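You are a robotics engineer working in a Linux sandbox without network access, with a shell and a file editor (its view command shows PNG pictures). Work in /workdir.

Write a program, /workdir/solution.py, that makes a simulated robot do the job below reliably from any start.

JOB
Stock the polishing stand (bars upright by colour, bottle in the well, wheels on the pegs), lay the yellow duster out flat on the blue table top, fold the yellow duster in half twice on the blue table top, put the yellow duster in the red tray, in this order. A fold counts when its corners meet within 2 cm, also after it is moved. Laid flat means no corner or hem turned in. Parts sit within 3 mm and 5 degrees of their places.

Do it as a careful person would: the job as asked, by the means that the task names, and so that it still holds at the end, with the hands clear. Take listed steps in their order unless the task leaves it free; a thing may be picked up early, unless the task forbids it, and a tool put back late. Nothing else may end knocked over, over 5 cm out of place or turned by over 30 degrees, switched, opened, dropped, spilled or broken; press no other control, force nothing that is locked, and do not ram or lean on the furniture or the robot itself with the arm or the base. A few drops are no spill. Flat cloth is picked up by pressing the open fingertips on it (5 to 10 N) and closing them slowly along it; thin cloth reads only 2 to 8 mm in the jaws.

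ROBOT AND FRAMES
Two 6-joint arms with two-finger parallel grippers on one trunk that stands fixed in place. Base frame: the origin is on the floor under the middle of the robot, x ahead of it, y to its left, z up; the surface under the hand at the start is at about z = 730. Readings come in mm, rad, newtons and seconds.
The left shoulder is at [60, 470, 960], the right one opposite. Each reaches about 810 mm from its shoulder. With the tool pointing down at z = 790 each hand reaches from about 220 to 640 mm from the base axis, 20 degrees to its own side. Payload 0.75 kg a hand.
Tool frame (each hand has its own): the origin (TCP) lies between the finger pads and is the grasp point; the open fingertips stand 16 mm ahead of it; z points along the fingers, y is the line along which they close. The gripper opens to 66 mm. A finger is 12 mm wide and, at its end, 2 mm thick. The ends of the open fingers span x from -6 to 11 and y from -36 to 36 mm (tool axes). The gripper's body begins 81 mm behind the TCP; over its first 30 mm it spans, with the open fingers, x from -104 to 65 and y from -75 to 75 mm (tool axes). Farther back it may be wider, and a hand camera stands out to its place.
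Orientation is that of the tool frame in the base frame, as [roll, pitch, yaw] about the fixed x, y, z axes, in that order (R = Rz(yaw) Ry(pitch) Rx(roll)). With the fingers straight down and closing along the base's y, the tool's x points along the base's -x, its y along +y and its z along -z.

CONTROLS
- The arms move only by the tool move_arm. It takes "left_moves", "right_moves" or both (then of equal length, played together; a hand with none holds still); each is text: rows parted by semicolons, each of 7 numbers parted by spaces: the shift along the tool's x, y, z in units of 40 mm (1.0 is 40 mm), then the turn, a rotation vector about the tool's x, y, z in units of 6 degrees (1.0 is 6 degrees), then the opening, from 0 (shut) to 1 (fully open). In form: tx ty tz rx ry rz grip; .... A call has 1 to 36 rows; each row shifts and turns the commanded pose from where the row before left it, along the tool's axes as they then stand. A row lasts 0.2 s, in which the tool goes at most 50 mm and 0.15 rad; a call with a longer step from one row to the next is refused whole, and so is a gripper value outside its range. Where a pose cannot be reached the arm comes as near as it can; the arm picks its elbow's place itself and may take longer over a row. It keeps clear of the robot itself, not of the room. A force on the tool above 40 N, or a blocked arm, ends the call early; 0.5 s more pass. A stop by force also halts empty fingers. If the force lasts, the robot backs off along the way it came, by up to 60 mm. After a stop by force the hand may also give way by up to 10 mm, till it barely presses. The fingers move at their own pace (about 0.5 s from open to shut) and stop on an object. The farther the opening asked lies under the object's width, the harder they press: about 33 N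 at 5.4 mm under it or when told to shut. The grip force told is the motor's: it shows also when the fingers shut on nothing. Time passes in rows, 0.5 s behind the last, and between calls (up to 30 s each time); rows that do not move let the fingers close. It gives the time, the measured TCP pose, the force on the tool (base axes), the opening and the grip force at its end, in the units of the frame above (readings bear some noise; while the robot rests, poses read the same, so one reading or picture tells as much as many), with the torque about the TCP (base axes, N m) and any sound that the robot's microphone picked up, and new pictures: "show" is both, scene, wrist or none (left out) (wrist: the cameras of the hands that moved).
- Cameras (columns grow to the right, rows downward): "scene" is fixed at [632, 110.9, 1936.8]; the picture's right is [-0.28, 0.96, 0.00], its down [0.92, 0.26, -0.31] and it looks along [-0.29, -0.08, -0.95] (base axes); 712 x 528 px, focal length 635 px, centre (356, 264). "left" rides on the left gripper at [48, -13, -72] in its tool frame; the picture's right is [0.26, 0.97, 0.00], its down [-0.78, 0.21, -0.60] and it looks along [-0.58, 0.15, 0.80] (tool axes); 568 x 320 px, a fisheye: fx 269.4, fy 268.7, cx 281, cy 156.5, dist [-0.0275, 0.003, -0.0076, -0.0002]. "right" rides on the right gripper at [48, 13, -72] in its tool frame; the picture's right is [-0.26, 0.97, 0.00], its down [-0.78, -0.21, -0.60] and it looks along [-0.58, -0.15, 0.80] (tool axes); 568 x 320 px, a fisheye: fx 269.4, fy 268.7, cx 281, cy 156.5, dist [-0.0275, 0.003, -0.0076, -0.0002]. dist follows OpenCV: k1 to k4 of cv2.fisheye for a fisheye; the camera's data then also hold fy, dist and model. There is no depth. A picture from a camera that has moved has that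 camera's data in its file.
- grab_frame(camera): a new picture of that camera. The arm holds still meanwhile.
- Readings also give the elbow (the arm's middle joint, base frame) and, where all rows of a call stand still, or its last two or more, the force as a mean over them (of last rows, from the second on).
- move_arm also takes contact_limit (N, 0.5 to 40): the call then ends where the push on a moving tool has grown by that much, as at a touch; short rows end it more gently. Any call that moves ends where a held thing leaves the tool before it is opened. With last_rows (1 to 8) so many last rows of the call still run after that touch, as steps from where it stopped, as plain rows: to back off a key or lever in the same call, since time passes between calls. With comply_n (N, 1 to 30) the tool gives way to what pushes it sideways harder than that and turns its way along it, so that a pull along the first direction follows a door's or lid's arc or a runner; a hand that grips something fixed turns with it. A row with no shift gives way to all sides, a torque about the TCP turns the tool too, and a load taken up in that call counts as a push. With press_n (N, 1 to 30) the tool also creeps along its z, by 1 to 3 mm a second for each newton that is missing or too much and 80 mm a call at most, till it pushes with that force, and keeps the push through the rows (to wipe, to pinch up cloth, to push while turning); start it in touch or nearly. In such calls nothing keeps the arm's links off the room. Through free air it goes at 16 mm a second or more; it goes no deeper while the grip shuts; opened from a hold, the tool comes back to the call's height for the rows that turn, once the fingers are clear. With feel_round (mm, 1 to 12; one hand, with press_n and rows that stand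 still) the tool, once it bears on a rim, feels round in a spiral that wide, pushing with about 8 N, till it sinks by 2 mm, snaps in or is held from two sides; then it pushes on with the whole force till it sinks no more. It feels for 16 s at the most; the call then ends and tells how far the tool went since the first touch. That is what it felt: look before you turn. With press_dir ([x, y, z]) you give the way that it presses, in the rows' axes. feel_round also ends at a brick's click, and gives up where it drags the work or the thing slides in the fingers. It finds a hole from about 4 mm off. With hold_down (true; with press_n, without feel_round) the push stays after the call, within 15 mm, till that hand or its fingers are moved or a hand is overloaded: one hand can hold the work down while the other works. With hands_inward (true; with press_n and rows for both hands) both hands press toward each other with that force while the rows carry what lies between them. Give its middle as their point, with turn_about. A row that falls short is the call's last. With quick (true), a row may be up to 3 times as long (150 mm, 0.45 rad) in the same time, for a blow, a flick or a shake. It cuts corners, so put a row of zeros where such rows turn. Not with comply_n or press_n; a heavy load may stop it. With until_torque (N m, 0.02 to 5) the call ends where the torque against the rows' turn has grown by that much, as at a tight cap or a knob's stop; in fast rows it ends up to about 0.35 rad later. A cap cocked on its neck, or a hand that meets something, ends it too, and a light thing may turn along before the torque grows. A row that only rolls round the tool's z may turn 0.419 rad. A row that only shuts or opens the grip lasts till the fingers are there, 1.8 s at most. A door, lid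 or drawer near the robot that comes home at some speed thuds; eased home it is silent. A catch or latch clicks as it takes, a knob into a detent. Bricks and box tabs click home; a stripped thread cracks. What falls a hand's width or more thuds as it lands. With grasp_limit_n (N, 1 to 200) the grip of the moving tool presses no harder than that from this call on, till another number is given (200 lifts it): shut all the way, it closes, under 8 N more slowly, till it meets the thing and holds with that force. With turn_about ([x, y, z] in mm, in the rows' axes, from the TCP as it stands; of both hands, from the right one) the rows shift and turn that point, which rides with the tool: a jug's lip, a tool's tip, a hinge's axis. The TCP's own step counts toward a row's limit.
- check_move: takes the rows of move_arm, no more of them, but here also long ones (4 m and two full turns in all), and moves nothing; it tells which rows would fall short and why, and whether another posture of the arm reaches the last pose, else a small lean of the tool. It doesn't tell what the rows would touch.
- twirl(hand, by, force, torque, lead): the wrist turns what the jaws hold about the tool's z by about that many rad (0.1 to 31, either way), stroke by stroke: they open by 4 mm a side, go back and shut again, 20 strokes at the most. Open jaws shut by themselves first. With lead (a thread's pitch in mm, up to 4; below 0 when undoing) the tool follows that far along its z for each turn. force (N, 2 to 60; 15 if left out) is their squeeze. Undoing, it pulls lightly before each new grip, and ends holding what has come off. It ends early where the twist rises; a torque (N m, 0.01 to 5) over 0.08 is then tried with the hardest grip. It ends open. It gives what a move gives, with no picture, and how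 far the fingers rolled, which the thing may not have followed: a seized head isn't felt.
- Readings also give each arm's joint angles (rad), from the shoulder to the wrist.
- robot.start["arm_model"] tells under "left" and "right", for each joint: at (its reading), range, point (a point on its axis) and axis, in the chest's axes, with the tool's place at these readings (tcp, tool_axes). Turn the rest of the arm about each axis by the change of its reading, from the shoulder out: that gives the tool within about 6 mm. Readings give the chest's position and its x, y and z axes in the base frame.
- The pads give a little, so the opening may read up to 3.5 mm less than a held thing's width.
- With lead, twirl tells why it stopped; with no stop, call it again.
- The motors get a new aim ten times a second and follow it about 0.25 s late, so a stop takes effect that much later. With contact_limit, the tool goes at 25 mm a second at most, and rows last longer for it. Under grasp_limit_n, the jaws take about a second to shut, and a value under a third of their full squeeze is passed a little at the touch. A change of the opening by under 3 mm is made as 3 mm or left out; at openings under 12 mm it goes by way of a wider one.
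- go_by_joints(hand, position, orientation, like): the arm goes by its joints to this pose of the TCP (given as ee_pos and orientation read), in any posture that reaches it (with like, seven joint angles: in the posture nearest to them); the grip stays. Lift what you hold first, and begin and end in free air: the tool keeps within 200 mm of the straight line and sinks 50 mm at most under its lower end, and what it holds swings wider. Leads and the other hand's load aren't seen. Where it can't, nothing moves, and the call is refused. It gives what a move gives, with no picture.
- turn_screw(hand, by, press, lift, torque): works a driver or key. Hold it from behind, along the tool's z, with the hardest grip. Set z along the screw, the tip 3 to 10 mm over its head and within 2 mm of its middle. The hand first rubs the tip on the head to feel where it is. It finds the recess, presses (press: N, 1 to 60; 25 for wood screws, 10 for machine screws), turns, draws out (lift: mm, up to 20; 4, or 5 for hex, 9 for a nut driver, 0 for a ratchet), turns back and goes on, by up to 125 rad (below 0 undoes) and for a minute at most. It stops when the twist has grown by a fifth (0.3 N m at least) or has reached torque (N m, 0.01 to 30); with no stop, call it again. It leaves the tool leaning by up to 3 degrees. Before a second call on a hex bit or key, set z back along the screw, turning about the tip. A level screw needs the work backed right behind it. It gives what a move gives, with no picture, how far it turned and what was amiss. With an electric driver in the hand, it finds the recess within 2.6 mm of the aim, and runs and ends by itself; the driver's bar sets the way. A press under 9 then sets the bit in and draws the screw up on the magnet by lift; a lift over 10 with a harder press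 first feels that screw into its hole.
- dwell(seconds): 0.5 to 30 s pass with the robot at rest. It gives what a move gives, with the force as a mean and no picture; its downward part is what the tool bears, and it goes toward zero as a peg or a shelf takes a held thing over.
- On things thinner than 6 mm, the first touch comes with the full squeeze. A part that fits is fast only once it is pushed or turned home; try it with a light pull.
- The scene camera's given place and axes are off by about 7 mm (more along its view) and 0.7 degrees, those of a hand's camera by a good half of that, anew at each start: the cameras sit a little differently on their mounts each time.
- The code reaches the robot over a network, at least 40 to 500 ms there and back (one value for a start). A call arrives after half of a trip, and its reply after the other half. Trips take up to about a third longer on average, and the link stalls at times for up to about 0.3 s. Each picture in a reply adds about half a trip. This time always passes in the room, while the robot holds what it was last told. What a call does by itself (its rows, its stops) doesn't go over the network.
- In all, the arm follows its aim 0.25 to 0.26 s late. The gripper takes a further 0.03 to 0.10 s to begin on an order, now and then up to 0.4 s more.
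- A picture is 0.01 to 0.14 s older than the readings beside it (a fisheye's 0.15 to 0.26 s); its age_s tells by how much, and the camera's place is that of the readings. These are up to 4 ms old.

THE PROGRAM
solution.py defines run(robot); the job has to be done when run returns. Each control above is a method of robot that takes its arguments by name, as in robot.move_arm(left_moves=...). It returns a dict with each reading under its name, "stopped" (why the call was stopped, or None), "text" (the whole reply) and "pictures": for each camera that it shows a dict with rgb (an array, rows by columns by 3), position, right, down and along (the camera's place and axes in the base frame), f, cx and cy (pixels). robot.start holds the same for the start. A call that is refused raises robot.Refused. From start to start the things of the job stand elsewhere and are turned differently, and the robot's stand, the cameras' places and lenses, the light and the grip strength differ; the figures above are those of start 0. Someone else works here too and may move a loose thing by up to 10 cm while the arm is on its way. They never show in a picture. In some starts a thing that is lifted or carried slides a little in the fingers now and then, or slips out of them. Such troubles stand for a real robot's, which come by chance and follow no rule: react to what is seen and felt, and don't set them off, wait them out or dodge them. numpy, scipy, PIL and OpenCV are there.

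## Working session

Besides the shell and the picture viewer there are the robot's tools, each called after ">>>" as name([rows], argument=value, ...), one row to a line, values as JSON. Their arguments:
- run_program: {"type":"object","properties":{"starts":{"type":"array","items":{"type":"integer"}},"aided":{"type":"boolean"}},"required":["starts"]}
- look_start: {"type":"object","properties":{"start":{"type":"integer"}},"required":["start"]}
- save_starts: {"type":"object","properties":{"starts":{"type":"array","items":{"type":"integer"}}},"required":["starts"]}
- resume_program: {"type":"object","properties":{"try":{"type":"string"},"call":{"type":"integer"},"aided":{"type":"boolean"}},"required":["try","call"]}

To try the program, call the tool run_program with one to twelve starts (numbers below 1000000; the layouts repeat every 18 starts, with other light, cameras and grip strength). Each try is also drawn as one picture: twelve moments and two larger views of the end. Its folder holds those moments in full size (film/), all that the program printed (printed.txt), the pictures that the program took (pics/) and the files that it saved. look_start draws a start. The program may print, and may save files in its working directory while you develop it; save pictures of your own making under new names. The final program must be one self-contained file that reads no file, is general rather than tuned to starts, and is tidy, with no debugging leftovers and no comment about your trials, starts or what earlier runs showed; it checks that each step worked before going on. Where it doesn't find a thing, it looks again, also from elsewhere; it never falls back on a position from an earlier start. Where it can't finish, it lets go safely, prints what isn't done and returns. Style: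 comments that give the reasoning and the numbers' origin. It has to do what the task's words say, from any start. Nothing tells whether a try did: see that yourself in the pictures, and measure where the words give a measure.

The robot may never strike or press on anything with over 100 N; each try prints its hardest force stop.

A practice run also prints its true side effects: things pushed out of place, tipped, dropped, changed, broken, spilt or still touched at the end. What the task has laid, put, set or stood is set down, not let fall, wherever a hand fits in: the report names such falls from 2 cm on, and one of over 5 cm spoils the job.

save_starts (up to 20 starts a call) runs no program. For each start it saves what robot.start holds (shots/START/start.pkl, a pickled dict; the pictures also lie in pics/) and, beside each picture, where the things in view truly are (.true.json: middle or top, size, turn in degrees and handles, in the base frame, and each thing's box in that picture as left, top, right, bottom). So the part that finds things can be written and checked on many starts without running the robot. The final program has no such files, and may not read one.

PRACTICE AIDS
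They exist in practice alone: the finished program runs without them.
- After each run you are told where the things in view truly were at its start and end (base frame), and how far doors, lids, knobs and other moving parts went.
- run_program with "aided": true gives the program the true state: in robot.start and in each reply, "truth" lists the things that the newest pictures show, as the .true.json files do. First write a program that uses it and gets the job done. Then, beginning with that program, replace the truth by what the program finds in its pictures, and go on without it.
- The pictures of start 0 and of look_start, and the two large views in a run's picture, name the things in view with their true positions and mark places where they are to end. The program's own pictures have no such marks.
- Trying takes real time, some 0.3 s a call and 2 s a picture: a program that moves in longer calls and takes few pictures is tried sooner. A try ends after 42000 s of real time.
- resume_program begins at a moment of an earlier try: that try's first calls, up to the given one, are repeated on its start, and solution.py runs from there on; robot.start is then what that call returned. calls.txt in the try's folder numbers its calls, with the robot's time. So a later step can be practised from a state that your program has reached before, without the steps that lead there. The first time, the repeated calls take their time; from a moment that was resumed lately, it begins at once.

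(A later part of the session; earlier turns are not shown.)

View /workdir/v/a.png

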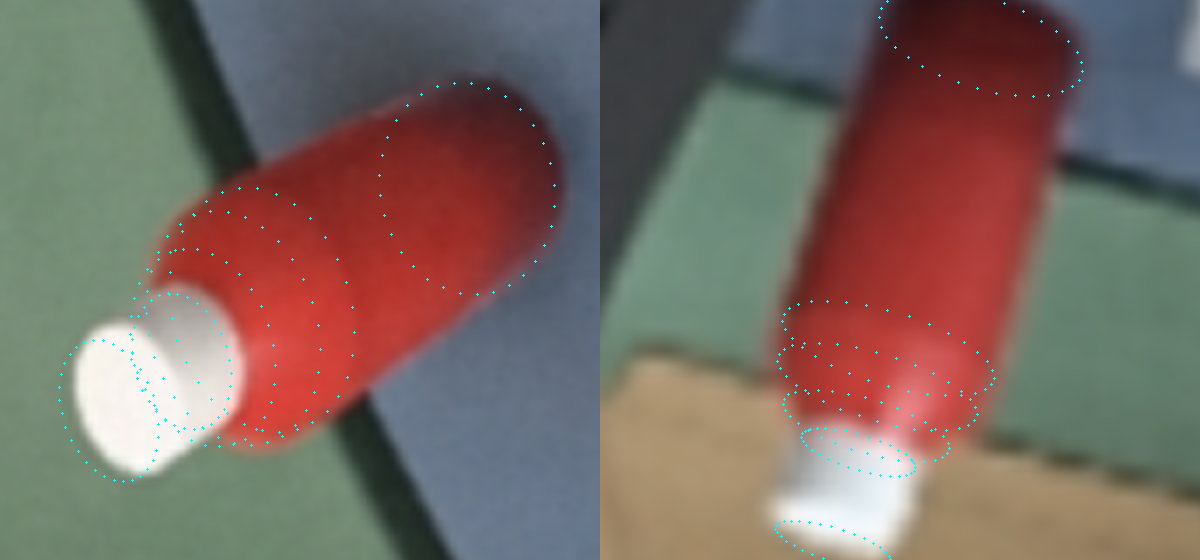

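```bash
cd /workdir && python3 - <<'EOF'
p='src/10_arm.py';s=open(p).read()
s=s.replace("""        for pose in path:
            q = self.solve(pose)
""","""        for pose in path:
            q = np.clip(self.solve(pose), self.low - 0.05, self.high + 0.05)
""")
s=s.replace("self.crook + 0.3,","self.crook + 0.27,")
open(p,'w').write(s)
p='src/30_world.py';s=open(p).read()
s=s.replace("""        self.sightings.append(("stand", Matches(view, pose, STAND_EDGES, 2)))
        return True
""","""        self.sightings.append(("stand", Matches(view, pose, STAND_EDGES, 2)))
        for k, (_, y) in enumerate(POCKETS):
            pixels = view.project([(np.mean(TAG_X), y + dy, RACK_TOP) for dy in range(-12, 13, 4)], pose)
            columns, rows = np.rint(pixels[view.shows(pixels)]).astype(int).T
            self.tag_votes[k] += [view.painted(colour)[rows, columns].sum() for colour in BAR_COLOURS]
        return True
""")
s=s.replace("        self.sightings, self.references = [], {}\n","        self.sightings, self.references = [], {}\n        self.tag_votes = np.zeros((len(POCKETS), len(BAR_COLOURS)))\n")
s=s.replace("PEGS = [(-25.0, 85.2 * k) for k in (1, 0, -1)]\n","PEGS = [(-25.0, 85.2 * k) for k in (1, 0, -1)]\nBAR_COLOURS = (\"blue\", \"green\", \"brown\")\n")
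s=s.replace("            view.in_lens = view.clear\n","")
s=s.replace("""        if name not in self.references:
            spots = view.lift(mask_pixels(np.ones_like(view.clear)), 0).reshape(*view.clear.shape, 3)
            self.references[name] = view.table_chroma(self.over_table(spots, -10))""","""        if name not in self.references:
            self.references[name] = view.table_chroma(self.over_table(view.spots(), -10))""")
s=s.replace("""        spots = view.lift(mask_pixels(np.ones_like(view.clear)), 0).reshape(*view.clear.shape, 3)
        grey = blobs(grown(grown(view.painted("grey") & self.over_table(spots, -15), -2), 2), 1500)""","""        grey = blobs(grown(grown(view.painted("grey") & self.over_table(view.spots(), -15), -2), 2), 1500)""")
open(p,'w').write(s)
p='src/20_vision.py';s=open(p).read()
s=s.replace('''    def colours(self, pixels''','''    def spots(self, height=0.0):
        """The same for every pixel of the picture."""
        return self.lift(np.indices(self.clear.shape)[::-1].transpose(1, 2, 0), height)

    def colours(self, pixels''')
open(p,'w').write(s)
EOF
cat > src/40_parts.py <<'EOF'
# ---------------------------------------------------------------- finding the parts

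def lathed(*profile):
    return np.vstack([ring(radius, z, 20) for radius, z in profile])


# Each kind about its middle, own z up as it is to stand. `coloured` leaves out the bottle's white cap.
SHAPES = {"bar": box_points(-11, 11, -17, 17, -36, 36),
          "bottle": lathed((16, -40), (16, 12), (9, 40)),
          "wheel": lathed((25, -9), (25, 9))}
COLOURED = dict(SHAPES, bottle=lathed((16, -40), (16, 12), (14, 19), (9, 26)))
KINDS = {"blue": "bar", "green": "bar", "brown": "bar", "red": "bottle", "grey": "wheel"}
# The ways a kind can rest on the table: upright first, then as it may lie after a fall.
ON_SIDE = rot_y(np.pi / 2)
STANCES = {"bar": [np.eye(3), ON_SIDE, ON_SIDE @ rot_z(np.pi / 2)], "bottle": [np.eye(3), ON_SIDE],
           "wheel": [np.eye(3)]}


def resting(kind, x, y, yaw=0.0, stance=np.eye(3)):
    return Pose(at((x, y), -(SHAPES[kind] @ stance[2]).min()), rot_z(yaw) @ stance)


class Part:
    def __init__(self, colour, pose, match=1.0):
        self.colour, self.kind, self.pose, self.match = colour, KINDS[colour], pose, match

    @property
    def upright(self):
        return abs(self.pose.R[2, 2]) > 0.9

    @property
    def points(self):
        return self.pose(SHAPES[self.kind])


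class Outline:
    """The free border of a patch of colour, to which the outline of a convex body is fitted."""

    def __init__(self, view, blob):
        self.view, self.blob = view, blob
        contours = cv2.findContours(blob.astype(np.uint8), cv2.RETR_EXTERNAL, cv2.CHAIN_APPROX_NONE)[0]
        border = np.vstack(contours)[:, 0]
        border = border[view.shows(border) & grown(view.clear, -2)[border[:, 1], border[:, 0]]]
        # Outlines are convex in a pinhole picture, so work in one that looks straight at the patch.
        ahead = view.lens.rays(mask_pixels(blob).mean(0))
        across = unit(np.cross((0, 1, 0), ahead))
        self.axes = np.c_[across, np.cross(ahead, across), ahead]
        self.border = self.flat(view.lens.rays(border[::max(1, len(border) // 120)]))

    def flat(self, camera_points):
        X = camera_points @ self.axes
        return X[:, :2] / np.maximum(X[:, 2:], 1e-3) * self.view.lens.focal[0]

    def misses(self, points):
        """Pixels by which the border lies outside the body's outline."""
        flat = self.flat(self.view.pose.inv()(points))
        hull = flat[cv2.convexHull(flat.astype(np.float32), returnPoints=False)[:, 0]]
        sides = unit(np.roll(hull, -1, 0) - hull)
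        normals = np.c_[sides[:, 1], -sides[:, 0]]
        return (self.border @ normals.T - np.sum(normals * hull, 1)).max(1) + 0.5    # border pixels lie inside

    def fit(self, shape, pose_of, spread):
        """The pose pose_of(x) that fits best. A last unknown takes up how generously the patch was cut."""
        spread = np.r_[spread, 0.5]
        x = np.zeros(len(spread))
        for scale in (6.0, 1.2):
            x = least_squares(lambda v: np.r_[softened(self.misses(pose_of(v[:-1])(shape)) + v[-1], scale),
                                              2 * v / spread], x, x_scale=spread, max_nfev=15).x
        return pose_of(x[:-1])

    def match(self, points):
        """The overlap of patch and body, as a part of what either covers in the clear."""
        body = self.view.silhouette(points) & self.view.clear
        return (body & self.blob).sum() / max(1, (body | self.blob).sum())


def part_in(view, blob, colour):
    """The resting part that explains a patch best, or None."""
    kind, outline, found = KINDS[colour], Outline(view, blob), []
    if len(outline.border) < 12:
        return None
    for stance in STANCES[kind]:
        lying = stance[2, 2] < 0.5
        x, y, _ = view.lift(mask_pixels(blob).mean(0), resting(kind, 0, 0, 0, stance).p[2] - TABLE_Z)
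        yaws = np.arange(0, 180, 45) if kind == "bar" else np.arange(0, 360, 60) if lying else [0]
        for yaw in np.radians(yaws):
            pose = outline.fit(COLOURED[kind], lambda v: resting(kind, x + v[0], y + v[1], yaw + v[2], stance),
                               (30, 30, 1.0))
            # A part counts as fallen only where that explains its patch clearly better.
            found.append(Part(colour, pose, outline.match(pose(COLOURED[kind])) - 0.05 * lying))
        if max(part.match for part in found) > 0.86:
            break
    return max(found, key=lambda part: part.match)


def patches(view, colour, region):
    """Patches of a part's colour with holes filled, each with its size as a part of a small face's."""
    mask = view.painted(colour) & region
    if colour == "grey":
        mask &= view.light > 0.8 * np.median(view.light[region & view.clear])
    for blob in blobs(grown(grown(mask, -1), 1), 40):
        distance = norm(view.lift(mask_pixels(blob).mean(0), 20) - view.pose.p)
        area = blob.sum() * (distance / view.lens.focal[0]) ** 2
        yield binary_fill_holes(blob), area


class Finder(World):
    """Keeps track of the loose parts."""

    def __init__(self, robot):
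        super().__init__(robot)
        self.loose, self.seated = [], []

    def on_stand(self, points, margin=0.0):
        return (np.abs(self.stand.inv()(points)[..., :2]) < np.add(PLATE_HALF, margin)).all(-1)

    def parts_seen(self, view):
        region = self.over_table(view.spots(), 10) | self.over_table(view.spots(80), 10)
        stand = view.silhouette(self.stand(box_points(*STAND_BOX)))
        for part in self.seated:
            region &= ~grown(view.silhouette(part.points), 3)
        seen = []
        for colour, kind in KINDS.items():
            found = []
            for blob, area in patches(view, colour, region & ~grown(stand, 2) if kind == "wheel" else region):
                # From a bar's end face (750 mm2) to its broadside (2900), less what may be hidden.
                part = part_in(view, blob, colour) if 450 < area < 5000 else None
                if part and part.match > 0.62 and self.over_table(part.pose.p, -5):
                    found.append(part)
            found.sort(key=lambda part: -part.match)
            seen += found[:len(PEGS) if kind == "wheel" else 1]
        return seen

    def notice(self, view):
        """Bring the loose parts up to date with a picture. Returns those that it shows."""
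        def plain(part):
            near = view.arm is None or norm(part.pose.p - view.pose.p) < 380
            return near and view.shows(view.project(part.points)).mean() > 0.7

        def same(a, b):
            return a.colour == b.colour and (a.kind != "wheel" or norm(a.pose.p - b.pose.p) < 40)

        def gone(part):
            return plain(part) and not view.painted(part.colour)[view.silhouette(part.points)].mean() > 0.25

        seen = [part for part in self.parts_seen(view) if plain(part)]
        self.loose = seen + [old for old in self.loose if not any(same(old, new) for new in seen) and not gone(old)]
        return seen
EOF
python3 - <<'EOF'
p='/workdir/src/00_head.py';s=open(p).read()
s=s.replace("from scipy.ndimage import map_coordinates","from scipy.ndimage import binary_fill_holes, map_coordinates")
open(p,'w').write(s)
p='/workdir/src/30_world.py';s=open(p).read()
s=s.replace("RACK = (11.3","STAND_BOX = (-62.0, 62.0, -130.0, 130.0, 0.0, RACK_TOP)\nRACK = (11.3")
open(p,'w').write(s)
EOF
python3 build.py; cat > dev/t9.py <<'EOF'
from replay import *
import time
w=loadck('/workdir/runs/007_start0/ck027.pkl',Finder(Mock(0)));V=views('007_start0',w)
T=[t for t in truth(0) if t['name'] in('compound bar','felt wheel','polish bottle')]
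for v in V[:14]:
    t0=time.time();S=w.parts_seen(v);s=''
    for p in S:
        t=min(T,key=lambda t:norm(p.pose.p-t['centre']))
        s+=' | %s %.2f %s %s'%(p.colour,p.match,(p.pose.p-t['centre']).round().astype(int)[:3],'%.0f'%(wrap(p.pose.yaw/DEG+90-t['yaw'],180)) if p.kind=='bar' else '')
    print(v.n,v.arm.name if v.arm else 'scene','%.1fs'%(time.time()-t0),s)
EOF
cd dev; python3 t9.py
```

```text
2 scene 0.6s  | blue 0.91 [-4 -1  0] -1 | green 0.85 [-6 -3  0] -0 | brown 0.75 [-5 -3  0] -2 | red 0.66 [-8 -4  0]  | grey 0.98 [-4 -2  0]  | grey 0.97 [-7 -2  0]  | grey 0.96 [-5 -1  0] 
5 right 0.2s  | red 0.80 [-7 -4  0] 
7 right 0.2s  | blue 0.92 [-2  0  0] -9 | brown 0.87 [-5 -5  0] 7 | grey 0.89 [-4 -2  0] 
10 right 0.3s  | green 0.87 [-6 -3  0] -0 | brown 0.83 [-5 -3  0] -2 | grey 0.89 [-7 -3  0] 
13 right 0.1s  | green 0.88 [-6  0  0] -31 | grey 0.87 [-6  0  0] 
15 right 0.4s  | blue 0.85 [-1  1  0] -22 | brown 0.81 [-6 -2  0] -1 | grey 0.96 [-5 -1  0]  | grey 0.84 [-4 -2  0] 
20 left 0.2s  | brown 0.88 [ -3 -11   0] 70 | grey 0.94 [-6  0  0]  | grey 0.90 [-8 -2  0] 
22 left 0.3s  | brown 0.89 [-7 -7  0] 11 | red 0.84 [-9 -5  0]  | grey 0.89 [-6 -1  0] 
25 left 0.4s  | green 0.93 [-4 -7  0] -77 | brown 0.82 [-7 -2  0] -1 | grey 0.92 [-8  2  0] 
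27 left 0.2s  | brown 0.92 [-5 -8  0] 13 | grey 0.88 [-5 -1  0]  | grey 0.87 [-6 -2  0] 
30 left 0.2s  | blue 0.90 [-5  0  0] 0 | grey 0.90 [-6 -1  0]  | grey 0.88 [-6  1  0]  | grey 0.86 [-7  0  0] 
33 left 0.1s 
35 scene 0.6s  | blue 0.91 [-4 -1  0] -1 | green 0.85 [-6 -3  0] 0 | brown 0.73 [-6 -3  0] -1 | red 0.66 [-8 -4  0]  | grey 0.97 [-7 -2  0]  | grey 0.96 [-4 -2  0]  | grey 0.96 [-5 -1  0] 
40 left 0.2s  | red 0.85 [209 251 -20] 
```

```bash
cd /workdir && cat > dev/t10.py <<'EOF'
from replay import *
w=loadck('/workdir/runs/007_start0/ck027.pkl',Finder(Mock(0)));V={v.n:v for v in views('007_start0',w)}
ims=[]
def crop(v,p,R=40):
    s=int(400/(2*R));im=img(v,s)
    m=v.painted(p.colour);m=cv2.resize(m.astype(np.uint8),None,fx=s,fy=s,interpolation=cv2.INTER_NEAREST)
    cv2.drawContours(im,cv2.findContours(m,cv2.RETR_LIST,cv2.CHAIN_APPROX_NONE)[0],-1,(255,255,0),1)
    h=cv2.convexHull(((v.project(p.pose(COLOURED[p.kind]))+.5)*s).astype(np.int32));cv2.polylines(im,[h],True,(255,0,255),1)
    im=np.pad(im,((200,200),(200,200),(0,0)));x,y=((v.project(p.pose.p))*s).astype(int)
    return im[y:y+400,x:x+400]
for n,c,R in ((2,'red',20),(2,'brown',20),(5,'red',66),(7,'blue',40),(13,'green',66),(15,'blue',40),(20,'brown',40),(25,'green',40)):
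    p=[p for p in w.parts_seen(V[n]) if p.colour==c][0];ims.append(crop(V[n],p,R))
show(ims,4,0.8)
EOF
cd dev; python3 t10.py
```

```text
(no output)
```

View /workdir/v/a.png

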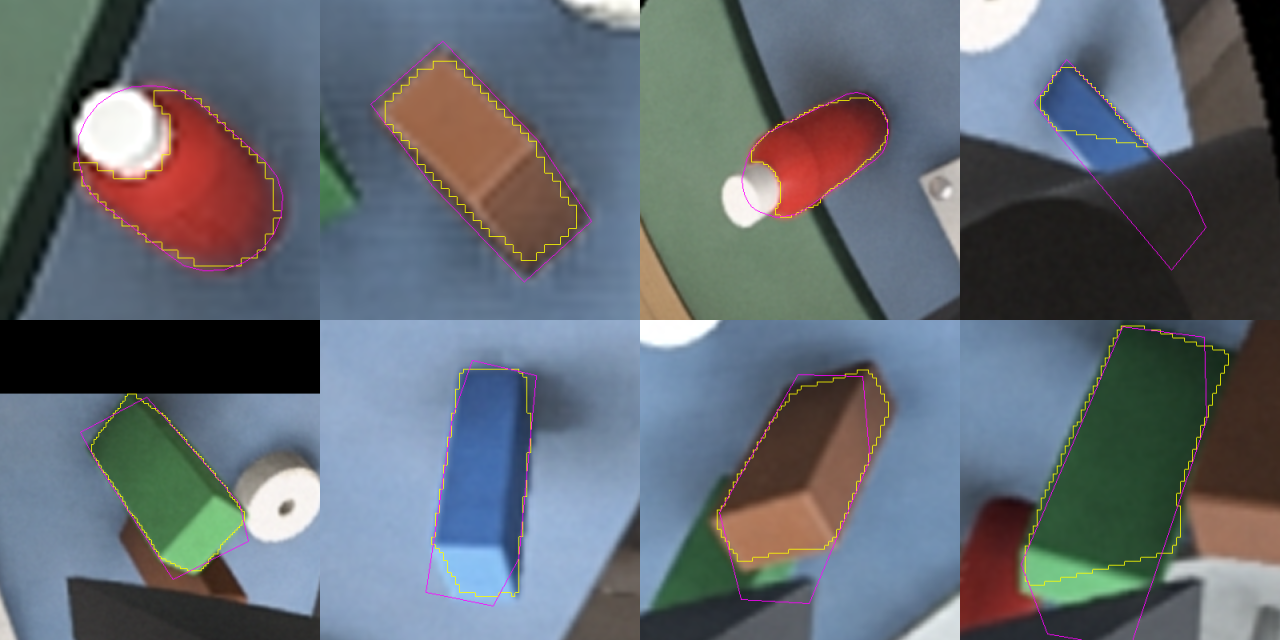

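```bash
cd /workdir && python3 - <<'EOF'
p='src/40_parts.py';s=open(p).read()
s=s.replace('''class Part:
''','''def drum_edges(radius, low, high, eye, rims):
    """The two sides of a cylinder about z, and what shows from `eye` of the rims at these heights."""
    edges = []
    for z in rims:
        rim = edge_ring((0, 0, z), radius, ANY, -1, int(2.5 * radius))
        end_shows = eye[2] > high if z == high else eye[2] < low
        edges.append(rim[end_shows | (np.sum(rim[:, 3:6] * (eye - rim[:, :3]), 1) > 0)])
    if norm(eye[:2]) > 1.3 * radius:
        for side in (-1, 1):
            out = rot_z(np.arctan2(eye[1], eye[0]) + side * np.arccos(radius / norm(eye[:2])))[:, 0]
            edges.append(edge_line(radius * out + low * UP, radius * out + high * UP, out, ANY, 2.0))
    return edges


def part_edges(kind, eye):
    """The edges of a part that show from `eye`, in its own frame."""
    if kind == "wheel":
        face = 9.0 * np.sign(eye[2])
        return np.vstack(drum_edges(25.0, -9, 9, eye, (-9, 9)) + [edge_ring((0, 0, face), 5.5, ANY, 1, 24)])
    if kind == "bottle":
        return np.vstack(drum_edges(16.0, -40, 12, eye, [-40]) + drum_edges(8.7, 27, 40, eye, [40]))
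    half, edges = np.diag(SHAPES[kind].max(0)), []
    for k, a, b in itertools.product(range(3), (-1, 1), (-1, 1)):
        faces = a * half[k - 1], b * half[k - 2]
        if any((eye - face) @ face > 0 for face in faces):
            edges.append(edge_line(sum(faces) - half[k], sum(faces) + half[k], unit(faces[0]), ANY, 2.0))
    return np.vstack(edges)


def sharpened(view, kind, pose_of, spread, reaches=(5, 3, 2)):
    """The pose pose_of(x) at which a part's edges lie on the picture's, and the share of them that do."""
    x, hits, sought = fit_edges(view, lambda eye: part_edges(kind, eye.p), lambda x: pose_of(x).inv() * view.pose,
                                spread, reaches)
    return pose_of(x), hits / max(sought, 30)


class Part:
''')
s=s.replace("        return (self.border @ normals.T - np.sum(normals * hull, 1)).max(1) + 0.5    # border pixels lie inside",
"        return (self.border @ normals.T - np.sum(normals * hull, 1)).max(1) + 1.0    # colour ends a pixel early")
s=s.replace("spread = np.r_[spread, 0.5]","spread = np.r_[spread, 1.5]")
s=s.replace('''        body = self.view.silhouette(points) & self.view.clear
        return (body & self.blob).sum() / max(1, (body | self.blob).sum())''','''        body, blob = self.view.silhouette(points), grown(self.blob, 1)
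        return np.sum(body & blob & self.view.clear) / max(1, np.sum((body | blob) & self.view.clear))''')
s=s.replace('''    return max(found, key=lambda part: part.match)
''','''    part = max(found, key=lambda part: part.match)
    rough = part.pose
    part.pose = sharpened(view, kind, lambda v: rough.moved((v[0], v[1], 0), v[2] * UP), (4, 4, 0.3), (3, 2, 2))[0]
    return part
''')
s=s.replace('''"""Patches of a part's colour with holes filled, each with its size as a part of a small face's."""''','''"""Patches of a part's colour with holes and notches filled, each with its area in mm2."""''')
s=s.replace('''        distance = norm(view.lift(mask_pixels(blob).mean(0), 20) - view.pose.p)
        area = blob.sum() * (distance / view.lens.focal[0]) ** 2
        yield binary_fill_holes(blob), area''','''        pixels = mask_pixels(blob)
        filled = cv2.fillConvexPoly(blob.astype(np.uint8), cv2.convexHull(pixels.astype(np.int32)), 1) > 0
        distance = norm(view.lift(pixels.mean(0), 20) - view.pose.p)
        yield filled, filled.sum() * (distance / view.lens.focal[0]) ** 2''')
s=s.replace('''        self.loose, self.seated = [], []
''','''        self.loose, self.seated, self.tray = [], [], None

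    def find_tray(self, view):
        """The tray is the one large red thing on the table. True if it is found."""
        for blob, area in patches(view, "red", self.over_table(view.spots(), 10)):
            if area > 15000:
                outline, (x, y, _) = Outline(view, blob), view.lift(mask_pixels(blob).mean(0), 10)
                fits = [outline.fit(TRAY, lambda v: on_table(x + v[0], y + v[1], yaw + v[2]), (40, 40, 1.0))
                        for yaw in (0.0, 45 * DEG)]
                best = max(fits, key=lambda pose: outline.match(pose(TRAY)))
                if outline.match(best(TRAY)) > 0.85:
                    self.tray = on_table(*best.p[:2], wrap(best.yaw, np.pi / 2))
                    return True
        return False
''')
s=s.replace('''        for part in self.seated:
            region &= ~grown(view.silhouette(part.points), 3)
''','''        for body in [part.points for part in self.seated] + [self.tray(TRAY)]:
            region &= ~grown(view.silhouette(body), 3)
        region &= ~grown(grown(view.painted("yellow"), -1), 4)      # the duster's shaded folds look brown
''')
s=s.replace('''KINDS = {''','''TRAY_HALF, TRAY_RIM, TRAY_FLOOR = 105.0, 25.0, 4.0
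TRAY = box_points(-TRAY_HALF, TRAY_HALF, -TRAY_HALF, TRAY_HALF, 0, TRAY_RIM)
KINDS = {''')
open(p,'w').write(s)
p='src/00_head.py';s=open(p).read()
s=s.replace("import binary_fill_holes, map_coordinates","import map_coordinates")
open(p,'w').write(s)
EOF
python3 build.py; sed -i 's/^for v in V\[:14\]:/print(w.find_tray(V[0]),w.tray.p,w.tray.yaw)\nfor v in V[:14]:/' dev/t9.py; cd dev; python3 t9.py
```

```text
True [449.6 373.5 730. ] -0.009858833343752704
2 scene 0.4s  | blue 0.86 [-3 -1  0] -1 | green 0.93 [-4 -2  0] 3 | brown 0.86 [-5 -2  0] -2 | red 0.87 [-7 -2  0]  | grey 0.89 [-4 -1  0]  | grey 0.89 [-6 -1  0]  | grey 0.89 [-4 -2  0] 
5 right 0.1s  | red 0.87 [-7 -2  0] 
7 right 0.2s  | blue 0.87 [ 4 -4  0] 89 | brown 0.87 [-6 -5  0] 3 | grey 0.95 [-3 -4  0] 
10 right 0.2s  | green 0.95 [-5 -1  0] 1 | brown 0.88 [-4 -2  0] -2 | grey 0.97 [-6 -1  0] 
13 right 0.1s  | green 0.95 [-5 -2  0] 1 | grey 0.94 [-4 -1  0] 
15 right 0.2s  | blue 0.93 [-2  0  0] 0 | brown 0.89 [-5 -2  0] 0 | grey 0.96 [-5 -1  0]  | grey 0.90 [-4 -3  0] 
20 left 0.2s  | brown 0.90 [-8  0  0] -54 | grey 0.96 [-6  0  0]  | grey 0.96 [-8  1  0] 
22 left 0.2s  | brown 0.91 [-5 -4  0] 12 | red 0.92 [-9 -3  0]  | grey 0.97 [-6  0  0] 
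25 left 0.3s  | green 0.91 [-7 -1  0] 0 | brown 0.89 [-7 -2  0] -1 | grey 0.98 [-9  3  0] 
27 left 0.2s  | brown 0.92 [-5 -2  0] -52 | grey 0.95 [-5  2  0]  | grey 0.95 [-6  1  0] 
30 left 0.2s  | blue 0.97 [-6 -1  0] -1 | grey 0.97 [-6  3  0]  | grey 0.96 [-5  1  0]  | grey 0.96 [-6  3  0] 
33 left 0.1s 
35 scene 0.5s  | blue 0.86 [-3 -1  0] -1 | green 0.93 [-5 -2  0] 4 | brown 0.87 [-5 -2  0] -2 | red 0.85 [-7 -2  0]  | grey 0.89 [-4 -1  0]  | grey 0.89 [-4 -2  0]  | grey 0.89 [-6 -1  0] 
40 left 0.1s 
```

```bash
cd /workdir && python3 - <<'EOF'
p='src/10_arm.py';s=open(p).read()
s=s.replace('''    def swing(self, goal, speed=34.0):''','''    def swing(self, goal, here=None, speed=34.0):''')
s=s.replace("        here, q0, q1 = self.pose, self.q, self.solve(goal)\n","        here = here or self.pose\n        q0, q1 = self.solve(here), self.solve(goal)\n")
s=s.replace('''    def settle(self''','''    def hold_still(self, openings, rows=1, **options):
        """Rows without motion, in which the fingers go to {arm: width, or one width for each row}."""
        steps = {arm: [(np.zeros(3), np.zeros(3), width, arm.side) for width in np.resize(widths, rows)]
                 for arm, widths in openings.items()}
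        return self.send(steps, options)

    def settle(self''')
open(p,'w').write(s)
p='src/00_head.py';s=open(p).read()
s=s.replace('''    def toward(self''','''    def backed(self, distance):
        """Drawn back along its own z."""
        return Pose(self.p - distance * self.R[:, 2], self.R)

    def toward(self''')
open(p,'w').write(s)
p='src/40_parts.py';s=open(p).read()
s=s.replace(".mean() > 0.7\n",".mean() > 0.8\n")
s=s.replace('''        seen = [part for part in self.parts_seen(view) if plain(part)]
''','''        seen = [part for part in self.parts_seen(view) if plain(part)]
        if view.arm is None:
            self.heap = view.lift(mask_pixels(grown(view.painted("yellow"), -1))[::10], 10)
''')
s=s.replace("self.loose, self.seated, self.tray = [], [], None","self.loose, self.seated, self.tray, self.heap = [], [], None, np.zeros((0, 3))")
open(p,'w').write(s)
EOF
cat > src/45_room.py <<'EOF'
# ---------------------------------------------------------------- keeping the hand clear

TIP_X = 3.4                             # the middle of the fingertips along the tool's x
FLIGHT = 105.0                          # over the table; the tallest thing, the bottle in its well, is 86


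def spaced(*ranges):
    return np.array(list(itertools.product(*(np.linspace(a, b, int((b - a) / 14) + 2) if b > a else [a]
                                             for a, b in ranges))))


# The gripper's body as described, and a box round the camera.
HAND_BODY = np.vstack([spaced((-104, 65), (-75, 75), (-81, -81)), spaced((30, 72), (-34, 34), (-61, -61)),
                       spaced((72, 72), (-34, 34), (-110, -75)), spaced((65, 65), (-75, 75), (-125, -95)),
                       spaced((-104, -104), (-40, 40), (-125, -95)), spaced((45, 45), (-40, 40), (-200, -140))])


def hand_points(width):
    """Points on the hand in the tool frame. The fingers widen and thicken from their tips on."""
    fingers = [(x, side * (width / 2 + out), TIP - up) for up in range(0, 76, 6) for side in (-1, 1)
               for x in (-1.4 - 0.19 * up, 8.2 + 0.15 * up) for out in (0.0, 2 + 0.6 * up)]
    return np.vstack([fingers, HAND_BODY])


class Columns:
    """Obstacles as upright columns: (pose, half sizes, rounding, top over the table) each."""

    def __init__(self, columns):
        self.middles = np.array([pose.p[:2] for pose, *_ in columns])
        self.turns = np.exp(-1j * np.array([pose.yaw for pose, *_ in columns]))
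        self.halves, self.radii, self.tops = (np.array([column[k] for column in columns], float) for k in (1, 2, 3))

    def clearance(self, points):
        local = ((points[:, None, :2] - self.middles) @ (1, 1j)) * self.turns
        dx, dy = np.abs(local.real) - self.halves[:, 0], np.abs(local.imag) - self.halves[:, 1]
        aside = np.hypot(dx.clip(0), dy.clip(0)) + np.maximum(dx, dy).clip(None, 0) - self.radii
        over = points[:, 2:] - TABLE_Z - self.tops
        return (np.hypot(aside.clip(0), over.clip(0)) + np.maximum(aside, over).clip(None, 0)).min()


class Pilot(Finder):
    """Moves the hands between the things."""

    def obstacles(self, but=None):
        stand = self.stand
        columns = [(on_table(PLATFORM_X - 500, 0), (500, 590), 0, PLATFORM_Z - TABLE_Z),
                   (self.table * Pose((TABLE_HALF[0] + 470, 0, 0)), (500, 2000), 0, 2000),    # the wall's rails
                   (self.tray, (TRAY_HALF, TRAY_HALF), 0, TRAY_RIM),
                   (stand * Pose((np.mean(RACK[:2]), np.mean(RACK[2:]), 0)),
                    (np.ptp(RACK[:2]) / 2, np.ptp(RACK[2:]) / 2), 0, RACK_TOP),
                   (stand * Pose((*WELL, 0)), (0, 0), WELL_RADIUS, RACK_TOP)]
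        columns += [(stand * Pose((*peg, 0)), (0, 0), 5, PEG_TOP) for peg in PEGS]
        for part in self.loose + self.seated:
            if part is but:
                continue
            top = part.points[:, 2].max() - TABLE_Z
            if part.upright and part.kind != "bar":
                columns.append((part.pose, (0, 0), SHAPES[part.kind][:, 0].max(), top))
            else:
                (x, y), size, angle = cv2.minAreaRect(part.points[:, :2].astype(np.float32))
                columns.append((on_table(x, y, angle * DEG), np.divide(size, 2), 0, top))
        return Columns(columns)

    def fly(self, arm, goal, load=np.zeros((0, 3)), opening=None, but=None):
        """Swing to a goal, by the lowest arc that keeps the hand and its load (tool frame) clear."""
        columns, here = self.obstacles(but), arm.pose
        points = np.vstack([hand_points(max(arm.width, opening or 0)), load])
        enough = min(15.0, columns.clearance(here(points)) - 3, columns.clearance(goal(points)) - 3)
        ways = []
        for height in (0, FLIGHT + 10, FLIGHT + 50, FLIGHT + 100):
            a, b = (pose.raised(max(0.0, TABLE_Z + height - pose(points)[:, 2].min())) for pose in (here, goal))
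            path = (line(here, a) if a.p[2] > here.p[2] else []) + arm.swing(b, a)
            path += line(b, goal) if b.p[2] > goal.p[2] else []
            ways.append((min(columns.clearance(pose(points)) for pose in path), path))
            if ways[-1][0] > enough:
                break
        return self.play({arm: max(ways, key=lambda way: way[0])[1]}, None if opening is None else {arm: opening})
EOF
cat > src/50_stock.py <<'EOF'
# ---------------------------------------------------------------- stocking the stand

SYMMETRIES = {"bar": [np.eye(3), np.diag([-1, -1, 1]), np.diag([1, -1, -1]), np.diag([-1, 1, -1])],
              "bottle": [rot_z(k * 15 * DEG) for k in range(24)]}
SYMMETRIES["wheel"] = SYMMETRIES["bottle"]
SQUEEZE = {"bar": 25.0, "bottle": 18.0, "wheel": 18.0}      # N; felt and thin plastic get the lighter grip


class Grip:
    """A way to hold a kind of part: `tool` is the tool's pose in the part's frame."""

    def __init__(self, kind, heading, lean):
        # The fingers cross the part's axis at `cross` and end `beyond` it: high on a bar and clear of
        # the rack, on the bottle's straight side, and with 3 mm to spare under them on a wheel.
        cross, beyond = {"bar": (23.0, 12.0), "bottle": (2.0, 12.0), "wheel": (1.5, 5.5)}[kind]
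        if lean < -40 * DEG:
            beyond = 5.0                # these grips are for a fallen part, which lies low
        R = hand_turn(heading, lean)
        self.tool = Pose(cross * UP + R @ (-TIP_X, 0, beyond - TIP), R)
        self.width = np.ptp(SHAPES[kind] @ R[:, 1])
        self.opening = min(FULL_OPEN, self.width + 16)


# Leaning forward lengthens the reach. A fallen part is stood up by leaning from +42 to -48 degrees.
LEANS = np.radians([0, 8, 16, 24, 31, 37, 42, 46, 50, -12, -24, -36, -48, -90])
GRIPS = {kind: [Grip(kind, heading, lean) for lean in LEANS for heading in headings]
         for kind, headings in (("bar", (0, np.pi / 2)), ("bottle", (0,)), ("wheel", (0,)))}


def hovering(tool, height):
    """The tool drawn back along the fingers till their tips are so high over the table."""
    tips = tool((TIP_X, 0, TIP))[2] - TABLE_Z
    return tool.backed(max(0.0, height - tips) / -tool.R[2, 2])


class Seat:
    """A part's place. `rim` is how far over it the part meets the pocket, well or peg."""

    def __init__(self, colour, pose, rim=0.0):
        self.colour, self.pose, self.rim = colour, pose, rim


class Stocker(Pilot):

    def seats(self):
        """Bars, bottle, wheels. The far seats come first, so that no filled one is in the hand's way."""
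        def seat(colour, xy, top):
            return Seat(colour, self.stand * Pose((*xy, PLATE_TOP - SHAPES[KINDS[colour]][:, 2].min())), top - PLATE_TOP)

        def far_first(seats):
            return sorted(seats, key=lambda seat: -norm(seat.pose.p - self.right.shoulder))

        order = max(itertools.permutations(range(3)), key=lambda order: self.tag_votes[range(3), order].sum())
        return (far_first([seat(BAR_COLOURS[k], pocket, RACK_TOP) for k, pocket in zip(order, POCKETS)])
                + [seat("red", WELL, RACK_TOP)] + far_first([seat("grey", peg, PEG_TOP) for peg in PEGS]))

    def merit(self, arm, tool, opening, underside, columns):
        """How well a hand fits at a pose, and the gap that it leaves to other things; None if it can't be there."""
        if abs(tool.R[2, 1]) > 0.2 or tool.R[2, 2] > -0.55 or arm.room(tool) < 0:
            return None
        hover = hovering(tool, FLIGHT)
        room = min(arm.room(pose) for pose in (tool, hover, tool.raised(FLIGHT)))
        points = hand_points(opening)
        if room < 0 or tool(points)[:, 2].min() < underside + 2 or tool(HAND_BODY)[:, 2].min() < underside + 12:
            return None
        gap = min(columns.clearance(pose(points)) for pose in (tool, tool.toward(hover, 0.5), hover))
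        q = arm.solve(tool)
        lean = np.arccos(min(1.0, -tool.R[2, 2]))
        return min(gap, 14) + 30 * min(room, 0.2) - 7 * lean - 2 * abs(q[3]) - 1.5 * abs(q[5]), gap

    def holds(self, part, pose, spare, least):
        """For each arm and grip, the best tool pose at a part's pose, with a gap of at least `least`."""
        columns, best = self.obstacles(part), {}
        underside = pose(SHAPES[part.kind])[:, 2].min()
        for arm, grip, turn in itertools.product(self.arms, GRIPS[part.kind], SYMMETRIES[part.kind]):
            tool = pose * Pose(R=turn) * grip.tool
            merit = self.merit(arm, tool, min(grip.width + spare, FULL_OPEN), underside, columns)
            if merit and merit[1] >= least and merit[0] > best.get((arm, grip), (-99,))[0]:
                best[arm, grip] = merit[0], tool
        return best

    def free_spots(self, part):
        """Places on the table where a part can be set down to be taken anew, the roomiest nearby first."""
        columns, spots = self.obstacles(part), []
        for x, y in itertools.product(range(-190, 120, 40), range(-440, 200, 40)):
            spot = self.table((x, y, 0))
            gap = min(columns.clearance(spot[None]), norm(self.heap - spot).min(initial=999))
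            if gap > 55 and not self.on_stand(spot, 45):
                spots.append((min(gap, 110) - 0.08 * norm(spot - part.pose.p), spot[:2]))
        return [spot for _, spot in sorted(spots, key=lambda pair: -pair[0])[:14]]

    def plan(self, part, seat):
        """The next carry on the way to the seat: arm, grip, the tool's pose at both ends, and the goal."""
        def carry(picks, puts, goal):
            common = [key for key in picks if key in puts]
            if common:
                key = max(common, key=lambda key: picks[key][0] + puts[key][0])
                return (*key, picks[key][1], puts[key][1], goal)
            return None

        for least in (7.0, 2.0):
            picks, finals = self.holds(part, part.pose, 16, least), self.holds(part, seat.pose, 8, least)
            if carry(picks, finals, seat):
                return carry(picks, finals, seat)
            # No one grip suits both ends: go by way of a free spot, turning the part or standing it up.
            yaws = self.stand.yaw + np.radians((0, 90, 45, 135) if part.kind == "bar" else [0])
            spots = self.free_spots(part) if picks and finals else []
            for spot, yaw in itertools.product(spots, yaws):
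                stop = Seat(part.colour, resting(part.kind, *spot, yaw))
                between = self.holds(part, stop.pose, 16, 10.0)
                if carry(between, finals, seat) and carry(picks, between, stop):
                    return carry(picks, between, stop)
            for spot, yaw in itertools.product([] if part.upright else spots[:5], np.radians(range(0, 360, 45))):
                stop = Seat(part.colour, Pose(at(spot, part.pose.p[2] - TABLE_Z), rot_z(yaw) @ part.pose.R))
                between = self.holds(part, stop.pose, 16, 10.0)
                if carry(between, self.holds(part, resting(part.kind, *spot), 16, 10.0), stop) and \
                        carry(picks, between, stop):
                    return carry(picks, between, stop)
        return None

    def search(self, colour):
        """Look for loose parts of a colour: from above, then with the hands out of the way, then with them."""
        def found():
            return [part for part in self.loose if part.colour == colour]

        self.notice(self.look())
        if not found():
            self.park()
            self.notice(self.look())
        for y, x in itertools.product(range(-400, 401, 160), (-150, 60)):
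            if found():
                break
            spot = self.table((x, y, 0))
            arm = min(self.arms, key=lambda arm: norm(arm.shoulder - spot))
            for yaw, lean in ((0, 0), (0, 25), (70, 0), (-70, 0), (130, 0), (-130, 0)):
                pose = self.viewpoint(arm, spot, np.arctan2(*(spot - arm.shoulder)[1::-1]) + yaw * DEG, lean * DEG, 200)
                if pose:
                    self.park(self.other(arm))
                    self.fly(arm, pose, opening=FULL_OPEN)
                    self.notice(self.look(arm))
                    break
        return found()

    def pick(self, arm, part, grip, tool):
        """Take a part. Returns it as last seen, or None if it isn't where the plan had it or isn't gripped."""
        self.park(self.other(arm))
        top = part.points[:, 2].max() - TABLE_Z
        self.fly(arm, hovering(tool, FLIGHT + 10), opening=FULL_OPEN)
        for height in (top + 14, 0):
            seen = [new for new in self.notice(self.look(arm)) if new.colour == part.colour
                    and norm(new.pose.p - part.pose.p) < 15]
            if not seen:
                note("pick: not seen", part.colour)
                self.loose = [other for other in self.loose if other is not part]
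                self.go(arm, hovering(tool, FLIGHT + 10))
                return None
            turns = [rotvec(seen[0].pose.R @ turn @ part.pose.R.T) for turn in SYMMETRIES[part.kind]]
            turn = min(turns, key=norm) * (part.kind == "bar" or not part.upright)
            if norm(turn) > 15 * DEG:
                note("pick: turned", turn)
                self.go(arm, hovering(tool, FLIGHT + 10))
                return None
            note("pick: seen", part.colour, seen[0].match, seen[0].pose.p - part.pose.p, turn[2] / DEG)
            turn = rot_z(turn[2])
            tool, part = Pose(seen[0].pose.p + turn @ (tool.p - part.pose.p), turn @ tool.R), seen[0]
            if height:
                self.go(arm, hovering(tool, height), speed=15, opening=grip.opening)
        self.go(arm, tool.backed(8), speed=10)
        self.go(arm, tool, speed=5)
        self.hold_still({arm: 0}, 2, grasp_limit_n=SQUEEZE[part.kind])
        note("pick: shut", arm.width, grip.width, arm.pose.p - tool.p)
        if not -7 < arm.width - grip.width < 2.5:
            self.hold_still({arm: grip.opening})
            self.go(arm, hovering(tool, FLIGHT + 10), speed=15)
            return None
        return part

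    def held_pose(self, view, part, held):
        """Where the part sits in the tool frame, given where it last sat; None if the picture doesn't tell.

        Between the jaws it can slide along the tool's x and z, and turn about y.
        """
        hand = view.arm.pose

        def slid(start):
            return lambda v: hand * Pose(v[:3], rot(v[3:])) * start

        def spread(mm, degrees):
            return mm, 0.7, mm, 0.7 * DEG, degrees * DEG, 0.7 * DEG

        starts = [held] + [Pose((x, 0, z), rot_y(turn * DEG)) * held
                           for x, z, turn in ((0, 5, 0), (0, 10, 0), (5, 3, 0), (-5, 3, 0), (0, 2, 10), (0, 2, -10))]
        near = grown(view.silhouette(hand(held(SHAPES[part.kind]))), 50)
        for blob, _ in itertools.islice(patches(view, part.colour, near), 0 if part.kind == "wheel" else 1):
            starts.insert(1, hand.inv() * Outline(view, blob).fit(COLOURED[part.kind], slid(held), spread(8, 10)))
        best = None, 0.4
        for start in starts:
            pose, share = sharpened(view, part.kind, slid(start), spread(3, 2), (7, 4, 2, 2))
            if share > best[1] + 0.05:
                best = hand.inv() * pose, share
            if best[1] > 0.7:
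                break
        note("held", best[1], best[0] and (best[0].p - held.p, rotvec(best[0].R @ held.R.T) / DEG))
        return best[0]

    def stand_shift(self, view, hidden):
        """What carries the stand from its calibrated place to where this picture has it."""
        for body in [hidden] + [part.points for part in self.seated + self.loose]:
            view.cover(body, 4)
        guess = self.seen_from(view, "stand")
        x, hits, sought = fit_edges(view, STAND_EDGES, lambda x: guess.moved(x[:3], x[3:]),
                                    [2.0] * 3 + [0.3 * DEG] * 3, (6, 4, 2, 2))
        note("stand shift", hits, sought, x[:3], x[3:] / DEG)
        if hits < max(25, 0.5 * sought):
            return Pose()
        return view.pose * guess.moved(x[:3], x[3:]).inv() * self.stand.inv()

    def lower(self, arm, tool, rim):
        """Take the held part down to where the tool is at `tool`. True if it gets there."""
        def over():
            return arm.pose.p[2] - tool.p[2]

        def push(**options):
            self.hold_still({arm: 0}, 8, press_dir=list(arm.aim_R.T @ -UP), **options)
            note("pushed", options, arm.pose.p - tool.p)

        # Each call starts from the measured pose, so these last steps in free air take out the joints' lag.
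        self.go(arm, tool.raised(rim + 14), speed=10)
        for height in (9, 5):
            self.play({arm: [tool.raised(rim + height)]})
        note("entry", arm.pose.p - tool.raised(rim + 5).p)
        self.play({arm: [tool.raised(height) for height in np.arange(rim + 2, -5, -3)]}, pressing=True, contact_limit=6)
        note("lowered", arm.pose.p - tool.p, arm.force)
        if over() > 3 and arm.width > 10:
            push(press_n=7)
        if over() > rim - 5 > 0 and arm.width > 10:
            push(press_n=8, feel_round=4)
        return over() < max(4.0, 0.3 * rim)

    def put(self, arm, part, grip, tool, seat):
        """Carry the part just gripped to a seat and leave it there. False if it has to be found anew."""
        held, aim = grip.tool.inv(), tool * grip.tool.inv()
        shape = SHAPES[part.kind]
        held = Pose(arm.pose.inv()(part.pose.p) * (1, 0, 1), held.R)
        self.go(arm, arm.pose.raised(FLIGHT), speed=20)
        self.loose = [other for other in self.loose if other is not part]
        for attempt in range(4):
            # From back along the fingers the camera has both the part and the stand in view.
            tool = aim * held.inv()
            outlook = tool.backed((seat.rim + 32) / -tool.R[2, 2])
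            if arm.width > 10:
                self.fly(arm, outlook, held(shape))
            if arm.width < 10:
                note("dropped")
                self.hold_still({arm: FULL_OPEN})
                return False
            view = self.look(arm)
            held = self.held_pose(view, part, held) or held
            shift = self.stand_shift(view, arm.pose(held(shape))) if seat.rim else Pose()
            tool = shift * aim * held.inv()
            note("aim shift", (shift * aim).p - aim.p)
            self.go(arm, Pose(at(tool.p, arm.pose.p[2] - TABLE_Z), tool.R), speed=15)
            if self.lower(arm, tool, seat.rim):
                break
            self.go(arm, tool.raised(seat.rim + 32), speed=10)
        else:
            raise Failed("the %s would not go in" % part.kind)
        self.hold_still({arm: min(FULL_OPEN, grip.width + (8 if seat.rim else 16))}, 2)
        self.go(arm, hovering(tool, aim(shape)[:, 2].max() - TABLE_Z + 20), speed=10)
        self.go(arm, hovering(tool, FLIGHT + 10), opening=FULL_OPEN)
        placed = Part(part.colour, aim)
        if not seat.rim:
            self.loose.append(placed)
            return False
        self.seated.append(placed)
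        view = self.look(arm)
        guess = shift * aim
        pose, share = sharpened(view, part.kind, lambda v: guess.moved(v[:3], v[3:]), [3.0] * 3 + [2 * DEG] * 3)
        note("placed", share, pose.p - guess.p, rotvec(pose.R @ guess.R.T) / DEG)
        return True

    def fill(self, seat):
        for _ in range(10):
            plans = [(part, self.plan(part, seat)) for part in self.search(seat.colour)]
            plans = [(part, plan) for part, plan in plans if plan]
            if not plans:
                continue
            part, (arm, grip, pick, put, goal) = max(plans, key=lambda pair: pair[1][4] is seat)
            note("PLAN", part.colour, part.pose.p, arm.name, "lean", np.arccos(-pick.R[2, 2]) / DEG, "width", grip.width, "direct", goal is seat)
            part = self.pick(arm, part, grip, pick)
            if part and self.put(arm, part, grip, put, goal):
                return
        raise Failed("a %s is not in the stand" % KINDS[seat.colour])

    def stock(self):
        if not any(self.find_tray(self.look()) for _ in range(3)):
            raise Failed("the tray was not found")
        for seat in self.seats():
            self.fill(seat)
        self.park()
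EOF
python3 build.py; cat > dev/t11.py <<'EOF'
from replay import *
import time
for st in range(18):
    w=Stocker(Mock(st));T=truth(st)
    tab=[t for t in T if t['name']=='blue table top'][0]['top']
    w.given['table']=np.array([tab[0]+.0,tab[1],0]);w.given['stand']=np.array([tab[0]+35.,tab[1]-305,0]);w.tray=on_table(tab[0]-43,tab[1]+295)
    w.heap=np.array([[tab[0]+x,tab[1]+y,740] for x in range(-60,110,20) for y in range(-130,130,20)],float)
    cols=['blue','green','brown'];w.tag_votes=np.eye(3)
    seen=set()
    for f in ('scene','left','right'):
      for t in json.load(open('/workdir/shots/%d/pics/000_%s.true.json'%(st,f)))['things']:
        if t['name'] in('compound bar','felt wheel','polish bottle') and tuple(t['centre']) not in seen:
            seen.add(tuple(t['centre']))
            c=cols.pop(0) if t['name']=='compound bar' else 'grey' if t['name']=='felt wheel' else 'red'
            w.loose.append(Part(c,resting(KINDS[c],*t['centre'][:2],(t['yaw']+90)*DEG)))
    t0=time.time();s=''
    for seat in w.seats():
      for k in range(3):
        ps=[p for p in w.loose if p.colour==seat.colour]
        if not ps: s+=' | none';break
        pl=[(p,w.plan(p,seat)) for p in ps];pl=[x for x in pl if x[1]]
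        if not pl: s+=' | FAIL %s %s'%(seat.colour,ps[0].pose.p);break
        p,(arm,g,a,b,goal)=max(pl,key=lambda x:x[1][4] is seat)
        s+=' %s%s %d/%d'%('| ' if k==0 else '> ',arm.name[0],np.degrees(np.arccos(min(1,-a.R[2,2])))+.5,g.width+.5)
        w.loose.remove(p);q=Part(p.colour,b*g.tool.inv())
        if goal is seat: w.seated.append(q);break
        w.loose.append(q)
    print(st,tab[:2],'%.0fs'%(time.time()-t0),s,flush=True)
EOF
cd dev; python3 t11.py
```

```text
0 [493.0, 80.0] 3s  | r 16/34 | r 8/22 | r 0/22 | r 0/32 | r 0/50 | r 0/50 | r 0/50
1 [442.0, 30.0] 3s  | r 0/34 | r 0/22 | r 0/22 | r 0/32 | r 0/50 | r 0/50 | r 0/50
2 [442.0, 130.0] 3s  | r 24/22 | r 0/22 | r 0/22 | r 0/32 | r 8/50 | r 0/50 | r 0/50
3 [492.0, 230.0] 3s  | l 42/34 | l 36/34 > r 42/22 | r 24/22 | r 8/32 | l 16/50 | r 16/50 | r 0/50
4 [493.0, 130.0] 3s  | r 24/34 | r 12/22 | r 0/22 | r 0/32 | r 8/50 | r 0/50 | r 0/50
5 [442.0, 30.0] 3s  | r 0/22 | r 0/22 | r 0/22 | r 0/32 | r 0/50 | r 0/50 | r 12/50
6 [442.0, 130.0] 3s  | r 8/34 | r 0/22 | r 0/22 | r 0/32 | r 12/50 | r 12/50 | r 0/50
7 [393.0, 80.0] 4s  | r 0/22 | r 0/22 | FAIL blue [200. -67. 766.] | r 0/32 | r 16/50 | r 0/50 | r 24/50
8 [492.0, 180.0] 3s  | r 37/34 | r 37/34 > r 48/34 | r 12/22 | r 0/32 | r 24/50 | r 0/50 | r 0/50
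9 [442.0, 30.0] 3s  | r 0/34 | r 0/22 | r 0/22 | r 0/32 | r 0/50 | r 12/50 | r 0/50
10 [442.0, 80.0] 3s  | r 0/22 | r 0/22 | r 0/22 | r 0/32 | r 12/50 | r 12/50 | r 0/50
11 [442.0, 130.0] 3s  | r 16/34 | r 0/22 | r 0/22 | r 0/32 | r 0/50 | r 12/50 | r 0/50
12 [393.0, 30.0] 3s  | r 0/22 | r 0/22 | r 0/22 | r 0/32 | r 12/50 | r 24/50 | r 0/50
13 [442.0, 130.0] 3s  | r 16/22 | r 0/22 | r 0/22 | r 0/32 | r 0/50 | r 12/50 | r 0/50
14 [493.0, 180.0] 3s  | r 37/34 | r 24/22 | l 8/22 > r 16/22 | r 0/32 | r 31/50 | r 0/50 | r 0/50
15 [442.0, 30.0] 3s  | r 0/22 | r 0/22 | r 0/22 | r 0/32 | r 0/50 | r 12/50 | r 12/50
16 [442.0, 80.0] 3s  | r 0/22 | r 0/22 | r 0/22 | r 0/32 | r 0/50 | r 0/50 | r 12/50
17 [493.0, 230.0] 3s  | l 42/34 | r 36/22 | r 24/22 | r 8/32 | l 16/50 | r 16/50 | r 0/50
```

```bash
cd /workdir
python3 - <<'EOF'
import json
for t in json.load(open('/workdir/shots/7/pics/000_scene.true.json'))['things']: print(t['name'],t.get('centre'),t.get('yaw'),t.get('box'))
print(json.load(open('/workdir/shots/7/pics/000_scene.json'))['position'])
EOF
python3 mont.py 2 1 shots/7/pics/000_scene.png shots/7/pics/000_right.png
```

```text
compound bar [200.0, -67.0, 766.0] -53.0 [306, 235, 330, 264]
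compound bar [324.0, -287.0, 766.0] -116.0 [160, 278, 193, 308]
compound bar [327.0, -80.0, 766.0] -99.0 [282, 306, 308, 331]
felt wheel [246.0, 30.0, 739.0] -53.0 [354, 275, 382, 304]
felt wheel [318.0, -196.0, 739.0] 88.0 [217, 289, 247, 319]
felt wheel [236.0, -333.0, 739.0] 119.0 [154, 230, 184, 259]
polish bottle [335.0, -372.0, 770.0] 44.0 [114, 278, 143, 303]
yellow duster [428.0, 96.0, 746.0] None [304, 355, 450, 468]
blue table top None 90.0 None
red tray None 90.0 None
brown spares box lid flap [328.0, -587.0, 731.0] None [0, 227, 40, 304]
brown spares box right lid wing [424.0, -685.0, 731.0] None None
red tray [350.0, 375.0, 742.0] -90.0 [486, 319, 627, 463]
brown spares box lid [328.0, -688.0, 731.0] None [0, 220, 21, 254]
brown spares box left lid wing [232.0, -685.0, 731.0] None [0, 197, 17, 223]
brown spares box right back ear [434.0, -795.0, 731.0] None None
[518.6, 52.7, 1916.8]
```

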